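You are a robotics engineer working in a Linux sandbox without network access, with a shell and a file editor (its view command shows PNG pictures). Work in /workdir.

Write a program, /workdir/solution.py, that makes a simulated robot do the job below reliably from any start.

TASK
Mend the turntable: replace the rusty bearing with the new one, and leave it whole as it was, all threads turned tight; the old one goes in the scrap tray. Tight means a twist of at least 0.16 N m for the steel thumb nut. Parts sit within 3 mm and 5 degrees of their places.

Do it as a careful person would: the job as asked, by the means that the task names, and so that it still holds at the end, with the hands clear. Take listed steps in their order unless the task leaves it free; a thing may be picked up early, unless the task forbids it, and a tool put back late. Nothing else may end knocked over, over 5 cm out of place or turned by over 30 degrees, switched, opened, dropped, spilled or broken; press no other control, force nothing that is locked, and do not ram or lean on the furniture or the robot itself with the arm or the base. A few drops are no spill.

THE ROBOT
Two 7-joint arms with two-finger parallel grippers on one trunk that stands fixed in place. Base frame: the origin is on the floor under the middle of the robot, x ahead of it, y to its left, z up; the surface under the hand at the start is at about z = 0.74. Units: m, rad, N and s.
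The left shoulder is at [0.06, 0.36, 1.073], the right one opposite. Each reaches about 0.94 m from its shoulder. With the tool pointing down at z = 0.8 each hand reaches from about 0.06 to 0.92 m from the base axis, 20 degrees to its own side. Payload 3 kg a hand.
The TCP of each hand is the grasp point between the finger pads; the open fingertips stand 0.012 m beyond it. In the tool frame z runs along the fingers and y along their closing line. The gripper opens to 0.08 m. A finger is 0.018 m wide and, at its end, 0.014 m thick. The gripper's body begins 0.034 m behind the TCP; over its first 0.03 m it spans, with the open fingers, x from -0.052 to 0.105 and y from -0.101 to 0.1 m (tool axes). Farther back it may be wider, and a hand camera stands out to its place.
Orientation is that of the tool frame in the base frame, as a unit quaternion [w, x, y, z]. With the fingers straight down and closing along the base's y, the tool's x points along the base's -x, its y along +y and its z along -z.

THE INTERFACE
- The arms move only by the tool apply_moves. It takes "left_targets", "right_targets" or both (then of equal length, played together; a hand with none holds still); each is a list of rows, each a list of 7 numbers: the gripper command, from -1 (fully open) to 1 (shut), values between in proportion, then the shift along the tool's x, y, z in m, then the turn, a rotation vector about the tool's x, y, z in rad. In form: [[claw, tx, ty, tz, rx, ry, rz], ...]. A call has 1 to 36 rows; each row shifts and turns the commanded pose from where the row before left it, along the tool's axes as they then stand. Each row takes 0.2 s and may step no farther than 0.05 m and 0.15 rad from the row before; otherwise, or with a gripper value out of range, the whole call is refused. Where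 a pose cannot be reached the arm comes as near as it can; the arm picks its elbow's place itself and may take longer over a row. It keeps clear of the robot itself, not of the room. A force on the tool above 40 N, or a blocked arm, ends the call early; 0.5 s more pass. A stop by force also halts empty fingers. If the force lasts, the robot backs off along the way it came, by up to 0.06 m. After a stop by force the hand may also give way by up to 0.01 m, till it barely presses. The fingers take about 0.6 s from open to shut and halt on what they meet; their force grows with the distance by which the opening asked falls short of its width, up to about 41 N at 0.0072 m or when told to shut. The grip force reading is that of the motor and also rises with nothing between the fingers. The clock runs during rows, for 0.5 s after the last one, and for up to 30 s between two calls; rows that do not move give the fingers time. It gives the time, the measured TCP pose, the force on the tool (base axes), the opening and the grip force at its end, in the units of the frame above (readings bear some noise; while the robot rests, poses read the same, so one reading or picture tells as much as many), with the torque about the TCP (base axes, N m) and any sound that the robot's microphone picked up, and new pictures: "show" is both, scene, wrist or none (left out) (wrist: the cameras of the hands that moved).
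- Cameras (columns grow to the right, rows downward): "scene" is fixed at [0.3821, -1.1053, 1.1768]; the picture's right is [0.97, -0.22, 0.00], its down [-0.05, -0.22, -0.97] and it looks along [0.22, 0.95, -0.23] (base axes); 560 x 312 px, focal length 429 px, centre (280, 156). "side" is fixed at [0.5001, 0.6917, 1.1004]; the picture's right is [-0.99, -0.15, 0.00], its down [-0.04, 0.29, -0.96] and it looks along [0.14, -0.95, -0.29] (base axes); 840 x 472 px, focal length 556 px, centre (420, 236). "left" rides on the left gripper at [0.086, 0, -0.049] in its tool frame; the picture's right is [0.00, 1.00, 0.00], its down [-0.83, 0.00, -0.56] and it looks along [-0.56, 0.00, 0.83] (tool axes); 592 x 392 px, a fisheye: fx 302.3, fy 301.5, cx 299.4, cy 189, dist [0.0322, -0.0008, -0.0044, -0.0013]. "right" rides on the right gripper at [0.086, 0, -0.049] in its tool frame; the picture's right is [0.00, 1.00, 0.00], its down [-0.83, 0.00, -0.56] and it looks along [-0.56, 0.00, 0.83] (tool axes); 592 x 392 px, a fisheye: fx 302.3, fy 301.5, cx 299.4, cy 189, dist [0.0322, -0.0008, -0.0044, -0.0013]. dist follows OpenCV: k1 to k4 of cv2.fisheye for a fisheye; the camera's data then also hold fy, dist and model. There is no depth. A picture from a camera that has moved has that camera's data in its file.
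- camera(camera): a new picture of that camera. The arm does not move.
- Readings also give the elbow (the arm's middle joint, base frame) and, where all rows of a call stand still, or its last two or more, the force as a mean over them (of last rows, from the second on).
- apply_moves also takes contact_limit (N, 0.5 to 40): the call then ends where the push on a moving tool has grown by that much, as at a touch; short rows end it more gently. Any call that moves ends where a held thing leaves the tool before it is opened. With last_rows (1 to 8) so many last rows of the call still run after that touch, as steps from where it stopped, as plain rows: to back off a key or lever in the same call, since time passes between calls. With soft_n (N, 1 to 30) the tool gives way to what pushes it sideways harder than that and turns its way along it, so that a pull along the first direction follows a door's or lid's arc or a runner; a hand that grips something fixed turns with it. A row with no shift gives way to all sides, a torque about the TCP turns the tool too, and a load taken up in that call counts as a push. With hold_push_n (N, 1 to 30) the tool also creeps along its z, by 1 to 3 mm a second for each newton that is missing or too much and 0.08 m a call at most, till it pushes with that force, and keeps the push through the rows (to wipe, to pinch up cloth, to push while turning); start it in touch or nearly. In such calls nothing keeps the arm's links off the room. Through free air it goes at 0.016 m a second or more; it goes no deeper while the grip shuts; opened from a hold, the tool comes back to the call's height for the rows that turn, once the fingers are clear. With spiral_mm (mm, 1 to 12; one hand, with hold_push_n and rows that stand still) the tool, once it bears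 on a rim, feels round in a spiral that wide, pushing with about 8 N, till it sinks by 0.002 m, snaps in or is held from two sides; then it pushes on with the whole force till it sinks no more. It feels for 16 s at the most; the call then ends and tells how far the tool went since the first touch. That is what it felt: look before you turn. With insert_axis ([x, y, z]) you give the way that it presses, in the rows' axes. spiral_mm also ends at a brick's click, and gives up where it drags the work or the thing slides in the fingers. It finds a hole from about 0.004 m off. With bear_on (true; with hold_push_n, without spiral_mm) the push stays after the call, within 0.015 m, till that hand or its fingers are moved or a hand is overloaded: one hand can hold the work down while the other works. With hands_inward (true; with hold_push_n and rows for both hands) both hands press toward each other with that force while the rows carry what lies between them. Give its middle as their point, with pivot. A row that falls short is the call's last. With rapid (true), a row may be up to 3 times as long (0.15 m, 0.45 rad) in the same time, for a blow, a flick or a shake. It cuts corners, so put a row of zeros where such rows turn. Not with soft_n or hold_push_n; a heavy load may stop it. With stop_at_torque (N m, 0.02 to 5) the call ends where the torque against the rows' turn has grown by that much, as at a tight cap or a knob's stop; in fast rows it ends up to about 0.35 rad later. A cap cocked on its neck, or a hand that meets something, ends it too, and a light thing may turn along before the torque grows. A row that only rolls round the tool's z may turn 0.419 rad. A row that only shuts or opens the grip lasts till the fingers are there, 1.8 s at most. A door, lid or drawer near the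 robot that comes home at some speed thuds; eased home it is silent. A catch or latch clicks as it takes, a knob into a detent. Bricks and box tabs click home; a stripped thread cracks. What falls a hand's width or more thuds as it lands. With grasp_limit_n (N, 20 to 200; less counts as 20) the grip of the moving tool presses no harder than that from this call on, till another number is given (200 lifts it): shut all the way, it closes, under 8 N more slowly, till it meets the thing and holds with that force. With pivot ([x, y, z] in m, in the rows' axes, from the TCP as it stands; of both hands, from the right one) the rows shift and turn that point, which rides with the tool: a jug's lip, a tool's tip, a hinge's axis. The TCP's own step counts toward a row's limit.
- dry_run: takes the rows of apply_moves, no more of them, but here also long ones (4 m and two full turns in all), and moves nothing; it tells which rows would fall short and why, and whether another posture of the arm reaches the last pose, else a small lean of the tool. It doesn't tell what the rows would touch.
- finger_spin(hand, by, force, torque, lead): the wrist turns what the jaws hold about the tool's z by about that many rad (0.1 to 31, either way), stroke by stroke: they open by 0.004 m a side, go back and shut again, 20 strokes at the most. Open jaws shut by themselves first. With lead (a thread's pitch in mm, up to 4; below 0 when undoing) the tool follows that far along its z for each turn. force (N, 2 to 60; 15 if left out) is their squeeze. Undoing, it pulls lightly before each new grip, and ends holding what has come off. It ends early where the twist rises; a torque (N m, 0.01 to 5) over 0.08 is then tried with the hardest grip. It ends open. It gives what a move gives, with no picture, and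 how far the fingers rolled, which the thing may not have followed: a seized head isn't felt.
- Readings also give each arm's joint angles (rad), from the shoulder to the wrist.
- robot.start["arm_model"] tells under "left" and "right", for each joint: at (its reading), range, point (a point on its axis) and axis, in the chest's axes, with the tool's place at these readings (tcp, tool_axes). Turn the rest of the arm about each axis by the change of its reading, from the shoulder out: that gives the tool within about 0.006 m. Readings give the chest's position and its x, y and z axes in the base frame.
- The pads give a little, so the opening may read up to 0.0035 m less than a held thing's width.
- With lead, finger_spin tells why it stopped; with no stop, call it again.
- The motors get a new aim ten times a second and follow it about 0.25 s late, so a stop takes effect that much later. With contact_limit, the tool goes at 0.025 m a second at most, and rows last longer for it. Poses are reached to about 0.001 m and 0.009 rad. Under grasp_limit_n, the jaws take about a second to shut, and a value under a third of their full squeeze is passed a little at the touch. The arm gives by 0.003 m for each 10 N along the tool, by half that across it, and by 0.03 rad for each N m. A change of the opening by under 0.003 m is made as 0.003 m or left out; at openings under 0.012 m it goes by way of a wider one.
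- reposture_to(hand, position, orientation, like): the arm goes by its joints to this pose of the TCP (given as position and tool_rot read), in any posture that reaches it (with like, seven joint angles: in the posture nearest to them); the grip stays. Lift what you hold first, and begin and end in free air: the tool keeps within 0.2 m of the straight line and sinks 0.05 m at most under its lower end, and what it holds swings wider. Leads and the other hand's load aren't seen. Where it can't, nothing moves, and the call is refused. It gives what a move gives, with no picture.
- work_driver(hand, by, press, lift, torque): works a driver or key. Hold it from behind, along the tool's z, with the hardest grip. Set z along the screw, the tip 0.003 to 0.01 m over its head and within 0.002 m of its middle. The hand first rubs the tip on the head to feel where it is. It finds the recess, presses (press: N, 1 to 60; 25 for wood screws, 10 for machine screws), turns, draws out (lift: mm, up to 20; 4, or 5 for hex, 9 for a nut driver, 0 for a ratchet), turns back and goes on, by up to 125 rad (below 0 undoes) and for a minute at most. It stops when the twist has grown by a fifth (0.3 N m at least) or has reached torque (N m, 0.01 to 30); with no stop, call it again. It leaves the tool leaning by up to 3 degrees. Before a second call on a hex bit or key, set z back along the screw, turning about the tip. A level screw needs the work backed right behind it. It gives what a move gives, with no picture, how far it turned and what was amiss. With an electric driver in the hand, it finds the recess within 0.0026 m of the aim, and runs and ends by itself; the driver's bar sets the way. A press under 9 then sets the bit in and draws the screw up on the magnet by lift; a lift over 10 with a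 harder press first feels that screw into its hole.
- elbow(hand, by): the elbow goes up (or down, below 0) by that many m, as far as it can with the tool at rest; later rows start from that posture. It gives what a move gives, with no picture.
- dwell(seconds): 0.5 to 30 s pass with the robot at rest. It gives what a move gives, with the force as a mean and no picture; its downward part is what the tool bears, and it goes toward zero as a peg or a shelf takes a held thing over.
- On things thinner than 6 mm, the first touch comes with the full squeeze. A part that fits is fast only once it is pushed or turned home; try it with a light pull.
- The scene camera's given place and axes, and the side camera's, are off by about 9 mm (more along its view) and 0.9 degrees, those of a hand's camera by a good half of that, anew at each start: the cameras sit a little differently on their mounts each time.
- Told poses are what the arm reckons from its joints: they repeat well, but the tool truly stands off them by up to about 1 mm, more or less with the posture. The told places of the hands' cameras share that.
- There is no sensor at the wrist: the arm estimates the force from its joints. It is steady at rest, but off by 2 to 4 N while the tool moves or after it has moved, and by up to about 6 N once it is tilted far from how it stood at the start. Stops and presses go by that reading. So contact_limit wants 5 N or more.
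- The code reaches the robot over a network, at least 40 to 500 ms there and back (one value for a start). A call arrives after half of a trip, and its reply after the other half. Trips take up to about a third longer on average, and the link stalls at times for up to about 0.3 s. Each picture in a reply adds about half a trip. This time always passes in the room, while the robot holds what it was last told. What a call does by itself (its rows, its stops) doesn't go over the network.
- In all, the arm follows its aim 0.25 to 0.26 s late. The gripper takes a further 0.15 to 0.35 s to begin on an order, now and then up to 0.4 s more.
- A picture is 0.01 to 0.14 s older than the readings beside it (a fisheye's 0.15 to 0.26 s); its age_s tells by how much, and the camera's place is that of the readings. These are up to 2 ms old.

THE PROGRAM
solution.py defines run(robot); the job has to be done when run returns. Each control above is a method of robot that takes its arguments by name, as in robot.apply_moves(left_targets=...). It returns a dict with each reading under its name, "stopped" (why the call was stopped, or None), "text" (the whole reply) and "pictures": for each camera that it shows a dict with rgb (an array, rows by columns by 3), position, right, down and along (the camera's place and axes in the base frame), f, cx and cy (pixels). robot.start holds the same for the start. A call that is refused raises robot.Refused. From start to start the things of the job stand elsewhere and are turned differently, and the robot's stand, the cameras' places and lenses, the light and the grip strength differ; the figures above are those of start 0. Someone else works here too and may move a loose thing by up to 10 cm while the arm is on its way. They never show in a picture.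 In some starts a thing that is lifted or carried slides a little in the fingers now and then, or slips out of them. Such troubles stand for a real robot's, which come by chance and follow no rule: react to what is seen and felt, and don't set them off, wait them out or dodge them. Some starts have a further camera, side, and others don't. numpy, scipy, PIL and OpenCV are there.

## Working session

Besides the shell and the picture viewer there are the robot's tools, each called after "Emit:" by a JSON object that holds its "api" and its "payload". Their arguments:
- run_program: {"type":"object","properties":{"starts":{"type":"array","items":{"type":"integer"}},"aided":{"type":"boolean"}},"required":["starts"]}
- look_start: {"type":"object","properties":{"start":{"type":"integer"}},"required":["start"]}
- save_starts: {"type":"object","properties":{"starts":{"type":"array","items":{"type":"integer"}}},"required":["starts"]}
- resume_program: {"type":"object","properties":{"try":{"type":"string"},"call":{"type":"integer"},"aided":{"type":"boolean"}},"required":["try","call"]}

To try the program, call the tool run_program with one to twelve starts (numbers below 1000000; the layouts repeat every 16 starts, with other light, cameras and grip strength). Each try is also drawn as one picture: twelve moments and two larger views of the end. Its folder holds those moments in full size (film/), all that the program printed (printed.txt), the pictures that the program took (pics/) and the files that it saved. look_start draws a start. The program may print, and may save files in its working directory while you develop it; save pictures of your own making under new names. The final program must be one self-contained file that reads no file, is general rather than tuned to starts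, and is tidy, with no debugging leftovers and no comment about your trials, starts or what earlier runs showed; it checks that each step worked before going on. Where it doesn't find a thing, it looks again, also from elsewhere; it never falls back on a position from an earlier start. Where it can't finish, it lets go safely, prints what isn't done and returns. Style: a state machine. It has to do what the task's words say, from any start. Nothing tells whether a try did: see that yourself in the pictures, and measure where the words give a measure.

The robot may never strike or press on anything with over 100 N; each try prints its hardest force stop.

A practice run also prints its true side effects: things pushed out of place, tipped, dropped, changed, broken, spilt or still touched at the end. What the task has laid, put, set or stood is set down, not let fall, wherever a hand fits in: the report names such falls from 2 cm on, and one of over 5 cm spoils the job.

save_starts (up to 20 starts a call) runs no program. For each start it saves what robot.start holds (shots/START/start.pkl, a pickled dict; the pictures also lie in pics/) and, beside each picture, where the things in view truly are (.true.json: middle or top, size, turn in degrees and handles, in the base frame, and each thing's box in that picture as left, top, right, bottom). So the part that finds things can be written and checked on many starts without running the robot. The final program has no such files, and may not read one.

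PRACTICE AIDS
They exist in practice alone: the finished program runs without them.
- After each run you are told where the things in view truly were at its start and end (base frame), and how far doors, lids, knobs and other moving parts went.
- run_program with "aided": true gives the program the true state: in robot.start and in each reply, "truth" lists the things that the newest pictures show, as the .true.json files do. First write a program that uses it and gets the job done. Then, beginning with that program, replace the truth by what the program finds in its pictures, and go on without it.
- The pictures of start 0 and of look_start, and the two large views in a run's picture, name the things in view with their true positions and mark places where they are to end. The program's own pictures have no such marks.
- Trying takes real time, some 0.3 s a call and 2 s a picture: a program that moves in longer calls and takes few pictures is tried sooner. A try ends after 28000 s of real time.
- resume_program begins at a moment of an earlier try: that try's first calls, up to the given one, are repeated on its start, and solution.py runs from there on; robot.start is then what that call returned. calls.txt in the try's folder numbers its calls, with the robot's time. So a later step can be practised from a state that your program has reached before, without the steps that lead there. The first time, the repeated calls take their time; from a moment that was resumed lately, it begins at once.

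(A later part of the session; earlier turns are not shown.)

Emit:
{"api": "run_program", "payload": {"starts": [3,11,14], "aided": true}}

```text
start 3: the program ran to its end; ended at 548 s after 338 calls; force stops 0; side effects: none; picture: runs/012_start3/film.png
truly, at the start (base frame, m): turntable base middle [0.588, 0.1, 0.802], turned -112.0 degrees; new bearing middle [0.634, 0.263, 0.75], turned -125.0 degrees; black index disc middle [0.588, 0.1, 0.791], turned -112.0 degrees; brass sleeve middle [0.588, 0.1, 0.807], turned -112.0 degrees; white platter middle [0.588, 0.1, 0.822], turned -112.0 degrees; blue collar middle [0.588, 0.1, 0.833], turned -112.0 degrees; steel thumb nut middle [0.588, 0.1, 0.847], turned -112.0 degrees; red dust cap middle [0.588, 0.1, 0.863], turned -112.0 degrees; rusty bearing middle [0.588, 0.1, 0.778], turned -112.0 degrees; turn scrap top [0.662, -0.065, 0.744], turned -101.0 degrees; spares tray middle [0.634, 0.263, 0.748], turned -125.0 degrees; trophy middle [0.665, -0.19, 0.766], turned -90.0 degrees; folded teal t-shirt middle [0.505, -0.264, 0.771], turned -89.0 degrees; scrap tray middle [0.662, -0.065, 0.748], turned -101.0 degrees; folded teal t-shirt middle [0.515, -0.26, 0.75], turned -91.0 degrees; cube care case middle [0.53, 0.5, 0.752], turned -90.0 degrees
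truly, at the end (base frame, m): turntable base middle [0.587, 0.1, 0.802], turned -111.0 degrees; new bearing middle [0.588, 0.1, 0.778], turned -141.0 degrees; black index disc middle [0.588, 0.1, 0.791], turned -111.0 degrees; brass sleeve middle [0.588, 0.1, 0.807], turned -111.0 degrees; white platter middle [0.588, 0.1, 0.822], turned -111.0 degrees; blue collar middle [0.588, 0.1, 0.833], turned -102.0 degrees; steel thumb nut middle [0.587, 0.1, 0.847], turned 147.0 degrees; red dust cap middle [0.587, 0.1, 0.863], turned -119.0 degrees; rusty bearing middle [0.658, -0.067, 0.75], turned -118.0 degrees; turn scrap top [0.662, -0.066, 0.744], turned -101.0 degrees; spares tray middle [0.634, 0.263, 0.748], turned -125.0 degrees; scrap tray middle [0.662, -0.066, 0.748], turned -101.0 degrees; trophy middle [0.665, -0.19, 0.766], turned -90.0 degrees; medal middle [0.735, -0.19, 0.749], turned -86.0 degrees; folded teal t-shirt middle [0.505, -0.264, 0.771], turned -89.0 degrees; folded teal t-shirt middle [0.515, -0.26, 0.75], turned -91.0 degrees
.8885] [ 0.48  0.36  0.1   2.16 -1.32  0.78 -0.9 ]
   down [0.0002 0.0001 0.757 ] [ 0.38  0.48 -0.02  2.42 -1.68  0.73 -0.34]
rusty bearing off True 0.0302 44.5 [0.585, 0.098, 0.873] [0.5877 0.0997 0.8861] [ 0.47  0.37  0.12  2.16 -1.34  0.78 -0.88]
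   down [-0.0003 -0.0006  0.7638] [ 0.62  0.98  0.13  1.46 -1.32  0.82 -1.  ]
new bearing on [0. 0. 0.] 0 [0.87, 0.882]
    first 0.0005999999999999513
    now [0.588, 0.1, 0.778] [0.587 0.1   0.802]
black index disc on [-0.001  0.     0.   ] 0 [0.87, 0.884]
    first 0.0005999999999999513
    now [0.588, 0.1, 0.791] [0.587 0.1   0.802]
brass sleeve on [0.    0.001 0.   ] 0 [0.871, 0.889]
    first 0.00010000000000000633
    now [0.588, 0.1, 0.807] [0.587 0.1   0.802]
white platter on [0. 0. 0.] 0 [0.871, 0.883]
    first -0.0003999999999999386
    now [0.588, 0.1, 0.822] [0.587 0.1   0.802]
blue collar on [-0.001  0.001  0.   ] 0 [0.87, 0.881]
    first -9.999999999997164e-05
    now [0.587, 0.101, 0.833] [0.587 0.1   0.802]
steel thumb nut on [-0.001  0.001  0.   ] 0 [0.87, 0.884]
    first 0.01610000000000002
   t=414.0 on0 steel thumb nut [0.5865 0.0996 0.8646] ['the left tool went since the first touch: [-0.0006, -0.0018, -0.0163]', 'stopped in row 4 (left hand): it sank and bears again, or is held from two sides; the commanded pose is now th']
    now [0.587, 0.1, 0.854] [0.587 0.1   0.802]
   stroke [0.5868 0.1007 0.8604] [-0.25  0.56  0.72  2.06 -0.57  0.72 -2.71] [-4.5, 2.3, 1.0]
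   stroke [0.5875 0.1006 0.8528] [-0.24  0.58  0.71  2.06 -0.59  0.71 -2.69] [-6.2, 1.6, 1.9]
   nut {'name': 'steel thumb nut', 'centre': [0.587, 0.1, 0.847], 'size': [0.029, 0.029, 0.014], 'yaw': -37.0, 'tilt': 0, 'foot_top_z': [0.84, 0.854]} [0.587 0.1   0.802]
['fingers rolled: 2.443', 'strokes: 3', 'stopped: the twist at the wrist rose to the torque asked for']
{'name': 'steel thumb nut', 'centre': [0.587, 0.1, 0.847], 'size': [0.029, 0.029, 0.014], 'yaw': 147.0, 'tilt': 0, 'foot_top_z': [0.84, 0.854]} {'name': 'turntable base', 'centre': [0.587, 0.1, 0.802], 'size': [0.12, 0.09, 0.124], 'yaw': -111.0, 'tilt': 0, 'foot_top_z': [0.74, 0.863]}
red dust cap on [0.001 0.001 0.   ] 0 [0.871, 0.887]
    first 0.00019999999999999532
   t=543.3 on0 red dust cap [0.5883 0.1008 0.8717] ['the left tool went since the first touch: [-0.0005, 0.0002, -0.0012]', 'heard: snap', 'stopped in row 4 (left hand): it sank and bears again, or is held from two sides; the commanded pose is now th']
    now [0.587, 0.1, 0.863] [0.587 0.1   0.802]

start 11: the program ran to its end; ended at 566 s after 327 calls; force stops 3, the hardest at 50 N; side effects: none; picture: runs/012_start11/film.png
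truly, at the start (base frame, m): turntable base middle [0.758, 0.083, 0.802], turned -59.0 degrees; new bearing middle [0.693, 0.236, 0.75], turned -68.0 degrees; black index disc middle [0.758, 0.083, 0.791], turned -59.0 degrees; brass sleeve middle [0.758, 0.083, 0.807], turned -59.0 degrees; white platter middle [0.758, 0.083, 0.822], turned -59.0 degrees; blue collar middle [0.758, 0.083, 0.833], turned -59.0 degrees; steel thumb nut middle [0.758, 0.083, 0.847], turned -59.0 degrees; red dust cap middle [0.758, 0.083, 0.863], turned -59.0 degrees; rusty bearing middle [0.758, 0.083, 0.778], turned -59.0 degrees; turn scrap top [0.686, -0.107, 0.744], turned -63.0 degrees; folded teal t-shirt middle [0.605, -0.314, 0.771], turned -89.0 degrees; folded teal t-shirt middle [0.615, -0.31, 0.75], turned -91.0 degrees; cube care case middle [0.63, 0.45, 0.752], turned -90.0 degrees; spares tray middle [0.693, 0.236, 0.748], turned -68.0 degrees; trophy middle [0.765, -0.24, 0.766], turned -90.0 degrees; scrap tray middle [0.686, -0.107, 0.748], turned -63.0 degrees
truly, at the end (base frame, m): turntable base middle [0.758, 0.082, 0.802], turned -61.0 degrees; new bearing middle [0.693, 0.236, 0.75], turned -68.0 degrees; black index disc middle [0.556, 0.121, 0.747], turned -56.0 degrees; brass sleeve middle [0.644, -0.058, 0.749], turned -67.0 degrees; white platter middle [0.583, 0.005, 0.746], turned -66.0 degrees; blue collar middle [0.683, -0.041, 0.745], turned -67.0 degrees; steel thumb nut middle [0.645, 0.032, 0.747], turned -154.0 degrees; red dust cap middle [0.645, 0.033, 0.762], turned 46.0 degrees; rusty bearing middle [0.758, 0.082, 0.778], turned -59.0 degrees; turn scrap top [0.694, -0.115, 0.744], turned -66.0 degrees; spares tray middle [0.693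, 0.236, 0.748], turned -68.0 degrees; scrap tray middle [0.694, -0.115, 0.748], turned -66.0 degrees; trophy middle [0.765, -0.24, 0.766], turned -90.0 degrees; medal middle [0.835, -0.24, 0.749], turned -86.0 degrees; orange cloth middle [0.861, 0.386, 0.755], its own corners [[0.829, 0.486, 0.741], [0.863, 0.412, 0.741], [0.937, 0.324, 0.741], [0.907, 0.425, 0.742]], 27% lying open; teal t-shirt middle [1.026, -0.255, 0.781], its own corners (two of the hem, then the upper outer ends) [[1.106, -0.256, 0.746], [1.032, -0.267, 0.745], [0.977, -0.162, 0.745], [1.08, -0.338, 0.745]], the middle of its top edge [0.941, -0.242, 0.749], 19% lying open
ched as far as the arm can: row 5 (row 5: the arm is stretched; short by 0.034 m']
   t=489.6 on0 steel thumb nut [0.8865 0.2237 0.9888] ['left hand out of reach, approached as far as the arm can: row 1 (row 1: the arm is stretched; short by 0.03 m ']
    first 0.10120000000000008
   t=503.9 on0 steel thumb nut [0.8873 0.2155 0.9462] ['left hand out of reach, approached as far as the arm can: row 4 (row 4: the arm is stretched; short by 0.0 m a']
   t=505.8 on0 steel thumb nut [0.8871 0.213  0.9283] ['left hand out of reach, approached as far as the arm can: row 5 (row 5: the arm is stretched; short by 0.005 m']
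    again 0.06310000000000006
    again 0.06310000000000006
    now [0.645, 0.032, 0.747] [0.758 0.083 0.802]
   t=512.5 on1 steel thumb nut [0.8705 0.1711 0.973 ] ['left hand out of reach, approached as far as the arm can: row 2 (row 2: the arm is stretched; short by 0.011 m']
   t=516.3 on1 steel thumb nut [0.8706 0.1716 0.9727] ['left hand out of reach, approached as far as the arm can: row 10 (row 10: joint 7 at its end (1 is at the shou']
   t=520.3 on1 steel thumb nut [0.8448 0.1094 0.9071] ['left hand out of reach, approached as far as the arm can: row 3 (row 3: joint 2, 7 at its end (1 is at the sho']
   stroke [0.7838 0.0552 0.8694] [ 0.97  1.18 -0.86  1.12  0.42  1.01 -2.66] [-0.5, 2.1, 0.7]
   t=563.0 nut0 [0.7907 0.0702 0.8842] ['stopped in row 5 (left hand): the force on the tool passed its limit at 50 N (the readings are from after the ']
Traceback (most recent call last):
  File "solution.py", line 170, in run
    try: _run(REC)
         ~~~~^^^^^
  File "solution.py", line 139, in run
    strokes(-1,5.5,0.8615)
    ~~~~~~~^^^^^^^^^^^^^^^
  File "solution.py", line 124, in strokes
    h.go([h.p[0],h.p[1],z0+sign*min(0.0075,0.00125*turns*(i+1)/n)],h.wy(T,b),turn=0.41)
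    ~~~~^^^^^^^^^^^^^^^^^^^^^^^^^^^^^^^^^^^^^^^^^^^^^^^^^^^^^^^^^^^^^^^^^^^^^^^^^^^^^^^
  File "solution.py", line 35, in go
    s.send(rows[:36],**k); rows=rows[36:]
    ~~~~~~^^^^^^^^^^^^^^^
  File "solution.py", line 23, in send
    s.last=s.r.apply_moves(**{s.n+'_targets':rows},**k)
           ~~~~~~~~~~~~~~~^^^^^^^^^^^^^^^^^^^^^^^^^^^^^
  File "solution.py", line 164, in call
    r=f(**k); s._note(name,k,r); return r
Refused: row 1 steps farther than a row can; nothing moved

start 14: the program ran to its end; ended at 733 s after 373 calls; force stops 3, the hardest at 49 N; side effects: none; picture: runs/012_start14/film.png
truly, at the start (base frame, m): turntable base middle [0.788, -0.017, 0.802], turned -75.0 degrees; new bearing middle [0.769, 0.139, 0.75], turned -115.0 degrees; black index disc middle [0.788, -0.017, 0.791], turned -75.0 degrees; brass sleeve middle [0.788, -0.017, 0.807], turned -75.0 degrees; white platter middle [0.788, -0.017, 0.822], turned -75.0 degrees; blue collar middle [0.788, -0.017, 0.833], turned -75.0 degrees; steel thumb nut middle [0.788, -0.017, 0.847], turned -75.0 degrees; red dust cap middle [0.788, -0.017, 0.863], turned -75.0 degrees; rusty bearing middle [0.788, -0.017, 0.778], turned -75.0 degrees; turn scrap top [0.706, -0.187, 0.744], turned -103.0 degrees; folded teal t-shirt middle [0.655, -0.415, 0.771], turned -89.0 degrees; folded teal t-shirt middle [0.665, -0.411, 0.75], turned -91.0 degrees; scrap tray middle [0.706, -0.187, 0.748], turned -103.0 degrees; trophy middle [0.815, -0.34, 0.766], turned -90.0 degrees; cube care case middle [0.68, 0.35, 0.752], turned -90.0 degrees; red oil dropper middle [0.603, 0.5, 0.771], turned -90.0 degrees
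truly, at the end (base frame, m): turntable base middle [0.787, -0.016, 0.802], turned -76.0 degrees; new bearing middle [0.769, 0.139, 0.75], turned -115.0 degrees; black index disc middle [0.788, -0.016, 0.791], turned -76.0 degrees; brass sleeve middle [0.788, -0.016, 0.807], turned -76.0 degrees; white platter middle [0.788, -0.016, 0.822], turned -76.0 degrees; blue collar middle [0.788, -0.016, 0.833], turned -76.0 degrees; steel thumb nut middle [0.787, -0.016, 0.847], turned -76.0 degrees; red dust cap middle [0.787, -0.016, 0.863], turned -76.0 degrees; rusty bearing middle [0.788, -0.016, 0.778], turned -76.0 degrees; turn scrap top [0.706, -0.187, 0.744], turned -103.0 degrees; scrap tray middle [0.706, -0.187, 0.748], turned -103.0 degrees; spares tray middle [0.769, 0.139, 0.748], turned -115.0 degrees; trophy middle [0.815, -0.34, 0.766], turned -90.0 degrees; medal middle [0.885, -0.34, 0.749], turned -86.0 degrees; blue dropper cap middle [0.552, 0.5, 0.751], turned -90.0 degrees; orange cloth middle [0.911, 0.286, 0.755], its own corners [[0.879, 0.386, 0.741], [0.913, 0.311, 0.741], [0.988, 0.224, 0.741], [0.958, 0.324, 0.742]], 27% lying open
788 -0.017  0.802]
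   t=596.3 on1 steel thumb nut [ 0.8811 -0.311   1.1204] ['right hand out of reach, approached as far as the arm can: row 1 (row 1: the arm is stretched; short by 0.034 ']
   t=602.0 on1 steel thumb nut [ 0.8912 -0.3215  1.0901] ['right hand out of reach, approached as far as the arm can: row 1 (row 1: the arm is stretched; short by 0.034 ']
   t=603.1 on1 steel thumb nut [ 0.892  -0.3204  1.0898] ['right hand out of reach, approached as far as the arm can: row 1 (row 1: the arm is stretched; short by 0.035 ']
   stroke [ 0.8915 -0.3214  1.0886] [ 0.42  1.25 -1.28  0.47  0.78  1.42  2.09] [-0.1, -2.1, 1.3]
   stroke [ 0.8928 -0.3231  1.0825] [ 0.44  1.26 -1.32  0.5   0.81  1.41  2.08] [0.9, -1.1, 0.9]
   nut {'name': 'steel thumb nut', 'centre': [0.788, -0.017, 0.847], 'size': [0.029, 0.029, 0.014], 'yaw': -75.0, 'tilt': 0, 'foot_top_z': [0.84, 0.854]} [ 0.788 -0.017  0.802]
['fingers rolled: 0.0', 'strokes: 0', 'stopped: the jaws are shut, and hold nothing']
['fingers rolled: 0.0', 'strokes: 0', 'stopped: the jaws are shut, and hold nothing']
['fingers rolled: 0.0', 'strokes: 0', 'stopped: the jaws are shut, and hold nothing']
   t=697.4 nut1 [ 0.9077 -0.3472  1.0272] ['right hand out of reach, approached as far as the arm can: row 2 (row 2: the arm is stretched; short by 0.013 ']
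{'name': 'steel thumb nut', 'centre': [0.788, -0.017, 0.847], 'size': [0.029, 0.029, 0.014], 'yaw': -75.0, 'tilt': 0, 'foot_top_z': [0.84, 0.854]} {'name': 'turntable base', 'centre': [0.788, -0.017, 0.802], 'size': [0.12, 0.09, 0.124], 'yaw': -75.0, 'tilt': 0, 'foot_top_z': [0.74, 0.863]}
   t=705.0 fetch0 red dust cap [ 0.8442 -0.0793  0.8685] ['stopped in row 2 (right hand): the force on the tool passed its limit at 43 N (the readings are from after the']
   t=710.5 fetch1 red dust cap [ 0.8485 -0.0794  0.8651] ['stopped in row 3 (right hand): the force on the tool passed its limit at 49 N (the readings are from after the']
   t=714.0 fetch2 red dust cap [ 0.8215 -0.0602  0.8785] ['stopped in row 3 (right hand): the force on the tool passed its limit at 45 N (the readings are from after the']
red dust cap on [0. 0. 0.] 0 [0.855, 0.871]
    first 0.003100000000000009
   t=727.3 on0 red dust cap [ 0.8289 -0.0671  0.8646] ['the right tool went since the first touch: [0.0069, -0.0073, -0.0116]', 'stopped in row 4 (right hand): it sank and bears again, or is held from two sides; the commanded pose is now t']
    now [0.787, -0.016, 0.863] [ 0.787 -0.016  0.802]
```

```bash
cd /workdir; ls runs
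```

```text
002_start0
003_start0
004_start0
005_start0
006_start0
007_start0
008_start0
009_start0
010_start0
011_start0
012_start11
012_start14
012_start3
```

```bash
cd /workdir && ls . dev runs && cat dev/a1.py && cat dev/wrap.py
```

```text
.:
dev
pics
runs
shots
solution.py
start0
summ.py
v

dev:
a1.py
e1.py
e10.py
e2.py
e3.py
e4.py
e5.py
e6.py
e7.py
e8.py
e9.py
geo.py
kin.py
lib.py
mont.py
wrap.py

runs:
002_start0
003_start0
004_start0
005_start0
006_start0
007_start0
008_start0
009_start0
010_start0
011_start0
012_start11
012_start14
012_start3
import numpy as np, cv2
from scipy.spatial.transform import Rotation as Rot
np.set_printoptions(precision=4, suppress=True, linewidth=200)
UP=np.array([0,0,1.]); LEAN=np.radians(45)
def frame(yaw,lean): return Rot.from_euler('ZY',[yaw,-lean]).as_matrix()@np.diag([1.,-1,-1])
def claw(w): return float(np.clip(1-w/0.04,-1,1))
class Lost(Exception): pass
class Hand:
    def __init__(s,robot,name):
        s.r=robot; s.n=name; s.side=1 if name=='left' else -1; s.last=robot.start; s.g=-1.
        s.sh=np.array([0.06,0.36*s.side]); s.p=s.pos; s.yaw=s.side*np.pi; s.lean=0.
    @property
    def pos(s): return np.array(s.last[s.n+'_position'])
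    @property
    def q(s): return s.last[s.n+'_joint angles']
    @property
    def opening(s): return s.last[s.n+'_opening']
    def az(s,p): return np.arctan2(p[1]-s.sh[1],p[0]-s.sh[0])
    def wy(s,p,rel=None):
        if rel is None: rel=np.interp(np.linalg.norm(p[:2]-s.sh),[0.78,0.87],[1.05,0.55])
        return s.az(p)+s.side*rel
    def send(s,rows,**k):
        s.last=s.r.apply_moves(**{s.n+'_targets':rows},**k)
        ex=[x[:110] for x in s.last['text'].split('\n') if not x.startswith(('left_','right_','chest','clock','left joints','right joints','stops so')) and 'as much as was asked' not in x]
        if ex: print('   t=%.1f'%s.last['clock'],REC.tag,s.pos,ex)
    def go(s,p,yaw=None,lean=None,step=0.04,hold=0,width=None,turn=0.14,**k):
        yaw=s.yaw if yaw is None else yaw; lean=s.lean if lean is None else lean; p=np.array(p,float)
        if width is not None: s.g=claw(width)
        n=int(np.ceil(max(1,np.linalg.norm(p-s.p)/step,np.hypot(yaw-s.yaw,lean-s.lean)/turn)))
        rows=[]; F=[frame(s.yaw+(yaw-s.yaw)*i/n,s.lean+(lean-s.lean)*i/n) for i in range(n+1)]
        for i in range(n): rows.append([s.g,*map(float,F[i].T@(p-s.p)/n),*map(float,Rot.from_matrix(F[i].T@F[i+1]).as_rotvec())])
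        rows+=[[s.g,0,0,0,0,0,0]]*hold
        p0=s.p; s.p,s.yaw,s.lean=p,yaw,lean
        while rows:
            s.send(rows[:36],**k); rows=rows[36:]
            if s.last['stopped']:
                d=p-p0; s.p=p0+d*np.clip((s.pos-p0)@d/max(d@d,1e-12),0,1) if 'row\'s line' in s.last['stopped'] else s.pos
                if 'left the tool' in s.last['stopped']: raise Lost()
                return False
        return True
    def z(s,z,**k): return s.go([s.p[0],s.p[1],z],**k)
    def grip(s,width,**k):
        s.g=claw(width); s.send([[s.g,0,0,0,0,0,0]],**k)
    def settle(s):
        want=s.p.copy()
        for i in range(2):
            e=want-s.pos; e[2]=0
            if np.linalg.norm(e)<0.0004: break
            s.go(s.p+e); s.p=want.copy()
    def pic(s,tag,cam=None):
        REC.tag=tag; r=s.r.camera(camera=cam or s.n); return r
PARTS={'red dust cap':(0.855,0.016),'steel thumb nut':(0.8472,0.029),'blue collar':(0.828,0.028),'white platter':(0.816,0.058),'brass sleeve':(0.798,0.022),'black index disc':(0.784,0.048),'rusty bearing':(0.772,0.032),'new bearing':(0.772,0.032)}
GR=0.018; HOVER=0.888
def run(robot):
    tr=lambda n:np.array(REC.truth[n].get('centre',REC.truth[n].get('top')))
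    flat=lambda p:np.array([p[0],p[1],0])
    H={n:Hand(robot,n) for n in('left','right')}
    T=flat(tr('turntable base')); h=min(H.values(),key=lambda h:np.linalg.norm(T[:2]-h.sh)); o=H['left' if h.n=='right' else 'right']
    print('hand',h.n,np.linalg.norm(T[:2]-h.sh))
    o.go([0.40,0.52*o.side,1.12])
    def view(tag,rel,lean,height,ahead=0.):
        yaw=h.wy(T,rel); R=frame(yaw,lean); d=R@[-0.5615,0,0.8275]; c=T+UP*0.77-d*height+ahead*np.array([np.cos(yaw),np.sin(yaw),0])
        h.go(c-R@[0.086,0,-0.049],yaw,lean,hold=2); h.pic(tag)
    view('cal0',np.pi,0,0.27)
    view('cal1',1.9,0.6,0.26)
    view('cal2',None,LEAN,0.42)
    view('cal3',None,LEAN,0.24,0.03)
    spots=[]
    def spot(name):
        d=PARTS[name][1]; best=None
        obs=[(tr('turntable base')[:2],0.075,0.77),(tr('turn scrap')[:2],0.065,0.756),(tr('new bearing')[:2],0.065,0.756)]+spots
        sh=tr('trophy')[:2] if 'trophy' in REC.truth else np.array([tr('folded teal t-shirt')[0]+0.15,tr('folded teal t-shirt')[1]+0.07])
        for x in np.arange(sh[0]-0.23,sh[0]+0.07,0.01):
            for y in np.arange(sh[1]+0.13,sh[1]+0.53,0.01):
                p=np.array([x,y]); r=np.linalg.norm(p-h.sh)
                if not 0.45<r<0.78: continue
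                yaw=h.wy(p); u=np.array([np.cos(yaw),np.sin(yaw)]); v=np.array([-u[1],u[0]])
                if any(min(np.linalg.norm(p+w-c) for w in (0*u,v*(d/2+0.012),-v*(d/2+0.012),-0.075*u))<rr+max(0.025,d/2+0.012) for c,rr,_ in obs): continue
                if min(np.linalg.norm(p-a*u+b*v-T[:2])-m for a,m in((0.04,0.085),(0.1,0.06),(0.16,0.07)) for b in(-0.09,-0.045,0,0.045,0.09))<0: continue
                c=np.linalg.norm(p-T[:2])
                if best is None or c<best[0]: best=(c,p)
        spots.append((best[1],d/2,0)); return np.r_[best[1],0]
    def locate(n):
        return flat(tr(n))
    def take_off(n):
        foot,d=PARTS[n]; w=min(0.08,d+0.018)
        h.go(T+UP*(0.895 if 'cap' in n else HOVER),h.wy(T),LEAN,width=w,hold=2); h.pic('off0 '+n)
        if np.linalg.norm(locate('turntable base')-T)>0.0015:
            print('base moved',T,locate('turntable base')); T[:]=locate('turntable base'); h.go(T+UP*h.p[2],h.wy(T),hold=2)
        h.z(foot+GR,step=0.005,contact_limit=7,hold=1); h.settle()
        h.grip(0,grasp_limit_n=200)
        ok=h.z(HOVER,step=0.005,contact_limit=15,hold=1)
        if not ok: ok=h.z(HOVER,step=0.005,contact_limit=15,hold=1)
        h.pic('off1 '+n); print(n,'off',ok,h.opening,h.last[h.n+'_grasp_force'],REC.truth[n]['centre'],h.pos,np.round(h.q,2))
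        assert ok
    def put_down(n,P,floor=0.74):
        h.go(P+UP*HOVER,h.wy(P)); h.z(floor+GR+0.012); h.z(floor+GR-0.006,step=0.003,contact_limit=6)
        print('   down',h.pos-P,np.round(h.q,2)); h.pic('down0 '+n)
        h.grip(min(0.08,PARTS[n][1]+0.018)); h.z(floor+0.05,hold=1); h.pic('down1 '+n); h.z(HOVER)
    def fetch(n,floor=0.74):
        P=locate(n); h.go(P+UP*HOVER,h.wy(P),LEAN,width=min(0.08,PARTS[n][1]+0.018),hold=1); h.pic('fetch0 '+n)
        P2=locate(n)
        if np.linalg.norm(P2-P)>0.002: print(n,'moved',P,P2); P=P2; h.go(P+UP*HOVER,h.wy(P))
        h.z(floor+0.05,hold=1); h.pic('fetch1 '+n)
        P2=locate(n)
        if np.linalg.norm(P2-P)>0.002: print(n,'moved',P,P2); P=P2; h.go(P+UP*h.p[2],h.wy(P))
        h.z(floor+GR,step=0.005,contact_limit=7,hold=1); h.settle(); h.grip(0); h.z(floor+0.04,hold=1); h.pic('fetch2 '+n); h.z(HOVER)
    def put_on(n):
        foot,d=PARTS[n]
        h.go(T+UP*HOVER,h.wy(T),hold=2); h.pic('on0 '+n); e=locate('turntable base')-locate(n); print(n,'on',e,REC.truth[n]['tilt'],REC.truth[n]['foot_top_z'])
        h.go(h.p+(e if np.linalg.norm(e)>0.0012 else 0)-UP*0.004); h.settle()
        h.z(foot+GR-0.004,step=0.005,contact_limit=7); print('    first',h.pos[2]-foot-GR)
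        if h.pos[2]>0.875 or 'cap' in n:
            h.send([[1,0,0,0,0,0,0]]*4,hold_push_n=15 if 'cap' in n else 8,spiral_mm=4,insert_axis=list(map(float,frame(h.yaw,h.lean).T@-UP))); h.p=h.pos
        for i in range(2):
            if h.pos[2]>foot+GR+0.002: h.z(foot+GR-0.004,step=0.005,contact_limit=9); print('    again',h.pos[2]-foot-GR)
        h.grip(min(0.08,d+0.018)); h.z(0.895 if 'cap' in n else HOVER,step=0.02,hold=2); h.pic('on1 '+n); print('    now',REC.truth[n]['centre'],tr('turntable base'))
    def strokes(sign,turns,z0):
        lo,hi=(-0.25,5.0); a,b=(lo,hi) if sign*h.side>0 else (hi,lo)
        h.z(0.90); h.go(T+UP*0.895,h.wy(T,1.05),0,width=0.042); h.go(h.p,h.wy(T,a),turn=0.41,hold=1); h.z(z0,step=0.005,contact_limit=7,hold=1); h.settle(); h.pic('nut0')
        n=int(np.ceil(turns*2*np.pi/(hi-lo))); b=a+(b-a)*turns*2*np.pi/(hi-lo)/n
        for i in range(n):
            h.grip(0,grasp_limit_n=200 if i==0 and sign>0 else 25)
            h.go([h.p[0],h.p[1],z0+sign*min(0.0075,0.00125*turns*(i+1)/n)],h.wy(T,b),turn=0.41)
            if i in(0,n-1): print('   stroke',h.pos,np.round(h.q,2),h.last[h.n+'_contact_force'])
            h.grip(0.042); h.go(h.p,h.wy(T,a if i<n-1 else 2.3),turn=0.41)
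        h.pic('nut1'); print('   nut',REC.truth['steel thumb nut'],tr('turntable base'))
    order=list(PARTS)[:6]
    try:
        for n in order:
            if 'nut' in n:
                strokes(1,6.7,0.854); h.z(0.895); h.go(h.p,h.wy(T),turn=0.41)
            take_off(n); put_down(n,spot(n))
        take_off('rusty bearing'); put_down('rusty bearing',locate('turn scrap'),0.744)
        fetch('new bearing',0.744); put_on('new bearing')
        for n in order[::-1]:
            fetch(n); put_on(n)
            if 'nut' in n:
                strokes(-1,5.5,0.8615)
                for i in range(3):
                    h.last=robot.finger_spin(hand=h.n,by=6.28,force=20,lead=1.25,torque=0.3); print(h.last['text'].split('\n')[-3:])
                    if 'rose to' in h.last['text']: break
                w,x,y,z=h.last[h.n+'_tool_rot']; X=Rot.from_quat([x,y,z,w]).as_matrix()[:,0]; est=h.wy(T,h.q[6]+np.pi); h.yaw=est+(np.arctan2(X[1],X[0])-est+np.pi)%(2*np.pi)-np.pi; h.p=h.pos
                h.z(0.895,width=0.045,hold=1); h.pic('tight'); print(REC.truth['steel thumb nut'],REC.truth['turntable base']); h.go(h.p,h.wy(T),turn=0.41)
        h.z(0.97)
    except Lost:
        print('LOST at',REC.tag,h.pos); h.grip(0.08); h.z(0.95,hold=5); h.pic('lost0'); h.go(h.p+UP*0.12,hold=2); h.pic('lost1'); print(REC.truth[n])


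# ---- practice recorder (not part of the final program)
import pickle as _pk, traceback as _tb, time as _time
class _Rec:
    def __init__(s, robot):
        s._r=robot; s.start=robot.start; s.Refused=robot.Refused; s.log=[]; s.truth={}; s.tag=''; s.clock=0; s.last=robot.start
        s._note('start',{},robot.start)
    def _note(s,name,k,r):
        for t in r.get('truth') or []: s.truth[t['name']]=t
        e={a:b for a,b in r.items() if a!='pictures'}
        e['pictures']={c:{**{a:b for a,b in p.items() if a!='rgb'},'png':cv2.imencode('.png',p['rgb'][:,:,::-1])[1]} for c,p in (r.get('pictures') or {}).items()}
        s.log.append((name,k,e,s.tag)); s.clock=r.get('clock',s.clock)
    def __getattr__(s,name):
        f=getattr(s._r,name)
        def call(**k):
            r=f(**k); s._note(name,k,r); return r
        return call
_run=run
def run(robot):
    global REC
    REC=_Rec(robot)
    try: _run(REC)
    except Exception: print(_tb.format_exc())
    finally: _pk.dump(REC.log,open('log.pkl','wb'))
```

```bash
cd /workdir && head -c 3500 runs/012_start11/printed.txt; echo; echo ------; head -c 3500 runs/012_start14/printed.txt; cat dev/geo.py dev/kin.py dev/mont.py summ.py
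```

```text
hand left 0.7509547256659351
   t=7.6 cal0 [0.7358 0.061  0.942 ] ['left hand out of reach, approached as far as the arm can: row 8 (row 8: the arm is stretched; short by 0.009 m']
red dust cap off True 0.0 30.9 [0.758, 0.083, 0.863] [0.7625 0.087  0.8915] [ 0.46  0.82  0.05  1.39 -0.87  1.   -1.03]
   down [ 0.0356 -0.0502  0.766 ] [ 0.61  1.03  0.04  1.33 -0.97  0.92 -0.84]
   stroke [0.757  0.0836 0.857 ] [ 0.49  0.83 -0.18  1.42  0.38  0.81  1.42] [-3.3, 4.6, 0.7]
   t=56.2 nut0 [0.7573 0.0839 0.858 ] ['heard: pop']
   stroke [0.7571 0.0847 0.8667] [ 0.46  0.81 -0.14  1.42  0.33  0.82  1.44] [-0.4, 1.1, 1.2]
   nut {'name': 'steel thumb nut', 'centre': [0.758, 0.083, 0.854], 'size': [0.029, 0.029, 0.014], 'yaw': -150.0, 'tilt': 0, 'foot_top_z': [0.847, 0.861]} [0.758 0.083 0.802]
steel thumb nut off True 0.0281 39.9 [0.758, 0.085, 0.877] [0.7568 0.0871 0.893 ] [ 0.47  0.79  0.04  1.42 -0.87  0.98 -1.02]
   down [ 0.0087 -0.0652  0.7632] [ 0.61  0.85  0.02  1.66 -1.02  0.85 -0.66]
blue collar off True 0.0269 40.1 [0.756, 0.089, 0.874] [0.7554 0.0909 0.8871] [ 0.47  0.8   0.03  1.43 -0.87  0.97 -1.01]
   down [ 0.0372 -0.0558  0.7671] [ 0.66  0.99  0.04  1.4  -1.    0.91 -0.79]
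white platter off True 0.0575 39.7 [0.756, 0.092, 0.875] [0.7544 0.0922 0.8869] [ 0.47  0.79  0.02  1.44 -0.86  0.97 -1.02]
   down [ 0.0151 -0.0852  0.7614] [ 0.69  0.78  0.04  1.8  -1.08  0.84 -0.56]
brass sleeve off True 0.0198 39.5 [0.753, 0.097, 0.875] [0.7521 0.0967 0.884 ] [ 0.47  0.78  0.02  1.46 -0.87  0.95 -1.01]
   down [ 0.0408 -0.0634  0.7657] [ 0.71  0.94  0.05  1.5  -1.04  0.89 -0.73]
black index disc off True 0.0479 40.0 [0.754, 0.097, 0.877] [0.7529 0.0984 0.8846] [ 0.47  0.78  0.01  1.47 -0.87  0.95 -1.01]
   t=229.2 off1 black index disc [0.5556 0.1229 0.7595] ['stopped in row 3 (left hand): the force on the tool passed its limit at 40 N (the readings are from after the ']
   down [-0.0296 -0.077   0.7596] [ 0.59  0.64 -0.01  2.07 -1.08  0.78 -0.45]
   t=241.5 off0 rusty bearing [0.7566 0.1686 0.8068] ['stopped in row 19 (left hand): the force on the tool passed its limit at 40 N (the readings are from after the']
rusty bearing off True 0.0 31.0 [0.758, 0.083, 0.778] [0.7517 0.1823 0.8875] [ 0.38  0.67 -0.03  1.65 -0.92  0.83 -1.02]
   t=250.1 off1 rusty bearing [ 0.795  -0.0798  0.9334] ['left hand out of reach, approached as far as the arm can: row 8 (row 8: the arm is stretched; short by 0.021 m']
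   t=251.4 off1 rusty bearing [ 0.7941 -0.0814  0.9147] ['left hand out of reach, approached as far as the arm can: row 1 (row 1: the arm is stretched; short by 0.019 m']
   down [0.0992 0.0314 0.8976] [ 0.66  1.37  0.01  0.44 -0.77  1.17 -1.42]
new bearing on [ 0.065 -0.153  0.   ] 0 [0.744, 0.756]
   t=276.6 on0 new bearing [0.8549 0.099  1.0031] ['left hand out of reach, approached as far as the arm can: row 3 (row 3: the arm is stretched; short by 0.034 m']
   t=277.7 on0 new bearing [0.854  0.0987 1.0038] ['left hand out of reach, approached as far as the arm can: row 1 (row 1: the arm is stretched; short by 0.034 m']
   t=278.5 on0 new bearing [0.8535 0.0973 1.0037] ['left hand out of reach, approached as far as the arm can: row 1 (row 1: the arm is stretched; short by 0.033 m']
   t=281.6 on0 new bearing [0.8552 0.0896 0.9504] ['left hand out of reach, approached as far as the arm can: row 12 (row 12: the arm is stretched; short by 0.005']
    first 0.16040000000000001
   t=294.3 on0 new bearing [0.8553 0.0879 0.9383] ['left hand out of re
------
hand right 0.8047564849070804
   t=7.8 cal0 [ 0.7459 -0.0222  0.9438] ['right hand out of reach, approached as far as the arm can: row 4 (row 4: the arm is stretched; short by 0.008 ']
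red dust cap off True 0.0 26.0 [0.788, -0.017, 0.863] [ 0.8125 -0.0439  0.8991] [ 0.5   1.08  0.04  0.9  -0.74  1.14 -0.86]
   t=28.3 off1 red dust cap [0.8031 0.0039 0.9108] ['right hand out of reach, approached as far as the arm can: row 2 (row 2: the arm is stretched; short by 0.017 ']
   t=29.7 off1 red dust cap [0.8031 0.0049 0.909 ] ['right hand out of reach, approached as far as the arm can: row 1 (row 1: the arm is stretched; short by 0.037 ']
   t=31.4 off1 red dust cap [0.8026 0.0058 0.9021] ['right hand out of reach, approached as far as the arm can: row 4 (row 4: the arm is stretched; short by 0.004 ']
   down [ 0.0976 -0.0342  0.9021] [ 0.75  1.32 -0.54  0.56 -0.12  1.25 -1.03]
   t=49.6 down1 red dust cap [ 0.8335 -0.0799  0.9944] ['right hand out of reach, approached as far as the arm can: row 2 (row 2: joint 7 at its end (1 is at the shoul']
   t=50.9 down1 red dust cap [ 0.8336 -0.0797  0.9951] ['right hand out of reach, approached as far as the arm can: row 1 (row 1: joint 7 at its end (1 is at the shoul']
   stroke [ 0.833  -0.0804  0.9961] [ 0.97  1.28 -1.4   1.12  1.58  1.31 -2.62] [-2.2, 1.0, 0.9]
   stroke [ 0.8306 -0.0823  1.0041] [ 0.97  1.27 -1.41  1.13  1.58  1.32 -2.61] [-1.7, 1.0, 1.9]
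   nut {'name': 'steel thumb nut', 'centre': [0.788, -0.017, 0.847], 'size': [0.029, 0.029, 0.014], 'yaw': -75.0, 'tilt': 0, 'foot_top_z': [0.84, 0.854]} [ 0.788 -0.017  0.802]
   t=158.6 off0 steel thumb nut [ 0.8364 -0.0552  1.0201] ['right hand out of reach, approached as far as the arm can: row 1 (row 1: the arm is stretched; short by 0.007 ']
   t=160.2 off0 steel thumb nut [ 0.8352 -0.0528  1.0215] ['right hand out of reach, approached as far as the arm can: row 1 (row 1: the arm is stretched; short by 0.029 ']
steel thumb nut off True 0.0 27.7 [0.788, -0.017, 0.847] [ 0.8285 -0.0595  1.0424] [ 0.93  1.36 -1.47  0.7   0.79  1.35 -1.44]
   t=168.5 off1 steel thumb nut [0.761  0.049  0.9823] ['right hand out of reach, approached as far as the arm can: row 2 (row 2: the arm is stretched; short by 0.01 m']
   t=170.6 off1 steel thumb nut [0.7628 0.05   0.9727] ['right hand out of reach, approached as far as the arm can: row 5 (row 5: the arm is stretched; short by 0.003 ']
   down [0.0978 0.07   0.9727] [ 0.93  1.41 -1.28  0.46  0.63  1.48 -1.12]
   t=183.7 off0 blue collar [ 0.8252 -0.0465  1.0625] ['right hand out of reach, approached as far as the arm can: row 1 (row 1: the arm is stretched; short by 0.008 ']
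   t=184.8 off0 blue collar [ 0.8247 -0.0451  1.0633] ['right hand out of reach, approached as far as the arm can: row 1 (row 1: the arm is stretched; short by 0.022 ']
blue collar off True 0.0 27.2 [0.788, -0.017, 0.833] [ 0.8131 -0.058   1.1013] [ 0.94  1.14 -1.18  0.76  0.42  1.33 -1.4 ]
   down [0.056  0.1065 0.9553] [ 1.21  1.23 -1.14  1.04  0.46  1.26 -1.13]
   t=208.9 off0 white platter [ 0.8268 -0.0422  1.0508] ['right hand out of reach, approached as far as the arm can: row 1 (row 1: the arm is stretched; short by 0.024 ']
   t=210.2 off0 white platter [ 0.8243 -0.0389  1.0516] ['right hand out of reach, approached as far as the arm can: row 1 (row 1: the arm is stretched; short by 0.019 ']
white platter off True 0.0 25.2 [0.788, -0.017, 0.822] [ 0.809  -0.0556  1.101 ] [ 0.91  1.03 -0.92  0.81  0.16  1.29 -1.32]
   t=217.3 ofimport sys; sys.path.insert(0,'/workdir/dev')
from lib import *
def proj(p,P):
    d=np.atleast_2d(P)-p['position']; X=d@p['right']; Y=d@p['down']; Z=d@p['along']
    if p.get('model')=='fisheye':
        r=np.hypot(X,Y); th=np.arctan2(r,Z); k=p['dist']; td=th*(1+k[0]*th**2+k[1]*th**4+k[2]*th**6+k[3]*th**8)
        s=td/np.maximum(r,1e-9); return np.c_[p['cx']+p['f']*X*s,p['cy']+p['fy']*Y*s]
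    return np.c_[p['cx']+p['f']*X/Z,p['cy']+p['f']*Y/Z]
import sys; sys.path.insert(0,'/workdir/dev')
from lib import *
import json,glob
def rodr(a,t):
    K=np.array([[0,-a[2],a[1]],[a[2],0,-a[0]],[-a[1],a[0],0]]); return np.eye(3)+np.sin(t)*K+(1-np.cos(t))*K@K
class Arm:
    def __init__(s,start,h):
        m=start['arm_model'][h]; C=np.array(start['chest axes']).T; c=np.array(start['chest position'])
        s.at=np.array(m['at']); s.rng=np.array(m['range']); s.pt=np.array(m['point'])@C.T+c; s.ax=np.array(m['axis'])@C.T
        s.ax/=np.linalg.norm(s.ax,axis=1)[:,None]
        s.tcp=C@m['tcp']+c; s.R=C@np.array(m['tool_axes']).T
    def fk(s,q):
        R=np.eye(3); t=np.zeros(3); P=[];A=[]
        for i in range(7):
            p=R@s.pt[i]+t; a=R@s.ax[i]; P.append(p); A.append(a)
            Q=rodr(a,q[i]-s.at[i]); R=Q@R; t=Q@(t-p)+p
        return R@s.tcp+t,R@s.R,np.array(P),np.array(A)
    def ik(s,p,R,q,n=60):
        q=q.copy(); mid=s.rng.mean(1); half=(s.rng[:,1]-s.rng[:,0])/2
        for it in range(n):
            x,Rx,P,A=s.fk(q)
            e=np.r_[p-x,0.2*Rot.from_matrix(R@Rx.T).as_rotvec()]
            J=np.vstack([np.cross(A,x-P).T,0.2*A.T])
            Ji=J.T@np.linalg.inv(J@J.T+1e-4*np.eye(6))
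            u=(q-mid)/half; g=-0.3*u**5; g[2]-=0.1*q[2]
            dq=Ji@e+(np.eye(7)-Ji@J)@g*(it<n-15)
            dq*=min(1,0.3/np.abs(dq).max()); q=np.clip(q+dq,s.rng[:,0]+.02,s.rng[:,1]-.02)
        return q,np.linalg.norm(e)
def things(s):
    th={}
    for f in glob.glob(f'/workdir/shots/{s}/pics/*.true.json'):
        for t in json.load(open(f))['things']: th[t['name']]=t
    return th
if __name__=='__main__':
    st=pickle.load(open('/workdir/shots/0/start.pkl','rb')); a=Arm(st,'left')
    for d,z in [(0.5,.756),(0.6,.756),(0.6,.89),(0.7,.756),(0.7,.89),(0.8,.756),(0.8,.89),(0.85,0.756),(0.85,0.89)]:
        print('dist',d,'z',z)
        for rel in [-120,-90,-60,-45,0,30,45,60,90,120]:
            az=-0.5; p=np.array([.06+d*np.cos(az),.36+d*np.sin(az),z]); yaw=az+np.radians(rel)
            q0=np.array([0.5,0.6,0,1.8,0,0.9,np.radians(rel)+(np.pi if rel<-10 else -np.pi)]); q0[6]=np.clip(q0[6],-3.6,2)
            q,e=a.ik(p,tilt(np.radians(45),yaw),q0)
            m=np.min([q-a.rng[:,0],a.rng[:,1]-q]); P=a.fk(q)[2]
            if e<1e-3: print('  ',rel,np.round(q,2),'margin %.2f wrist z %.3f'%(m,P[4,2]-z))
import sys,pickle,cv2,numpy as np,glob
run=glob.glob('/workdir/runs/%03d_*'%int(sys.argv[1]))[0]
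sc=float(sys.argv[2]); nc=int(sys.argv[3])
ims=[]
for t in sys.argv[4:]:
    crop=None
    if ':' in t: t,c=t.split(':'); crop=list(map(int,c.split(',')))
    im=pickle.load(open(f'{run}/{t}.pkl','rb'))[0]['rgb'][:,:,::-1]
    if crop: im=im[crop[1]:crop[3],crop[0]:crop[2]]
    k=min(592*sc/im.shape[1],392*sc/im.shape[0])
    im=cv2.resize(im,None,fx=k,fy=k,interpolation=cv2.INTER_CUBIC)
    o=np.zeros((int(392*sc)+1,int(592*sc)+1,3),np.uint8); o[:im.shape[0],:im.shape[1]]=im
    cv2.putText(o,t,(10,25),0,0.8,(0,255,255),2); ims.append(o)
while len(ims)%nc: ims.append(0*ims[0])
cv2.imwrite('/workdir/v/a.png',np.vstack([np.hstack(ims[i:i+nc]) for i in range(0,len(ims),nc)]))
import json,glob,pickle,sys
for s in map(int,sys.argv[1:]):
    th={}
    for f in glob.glob(f'shots/{s}/pics/*.true.json'):
        for t in json.load(open(f))['things']: th[t['name']]=t
    d=pickle.load(open(f'shots/{s}/start.pkl','rb'))
    print('==',s,list(d['pictures']),d['left_position'],d['right_position'],d['chest position'])
    for t in sorted(th.values(),key=lambda t:t.get('centre',t.get('top'))[2]):
        print('   ',t['name'],t.get('centre',t.get('top')),t.get('size'),t.get('yaw'),{k:v for k,v in t.items() if k not in ('name','centre','top','size','yaw','box','foot_top_z','tilt')} or '',t.get('foot_top_z'))
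```

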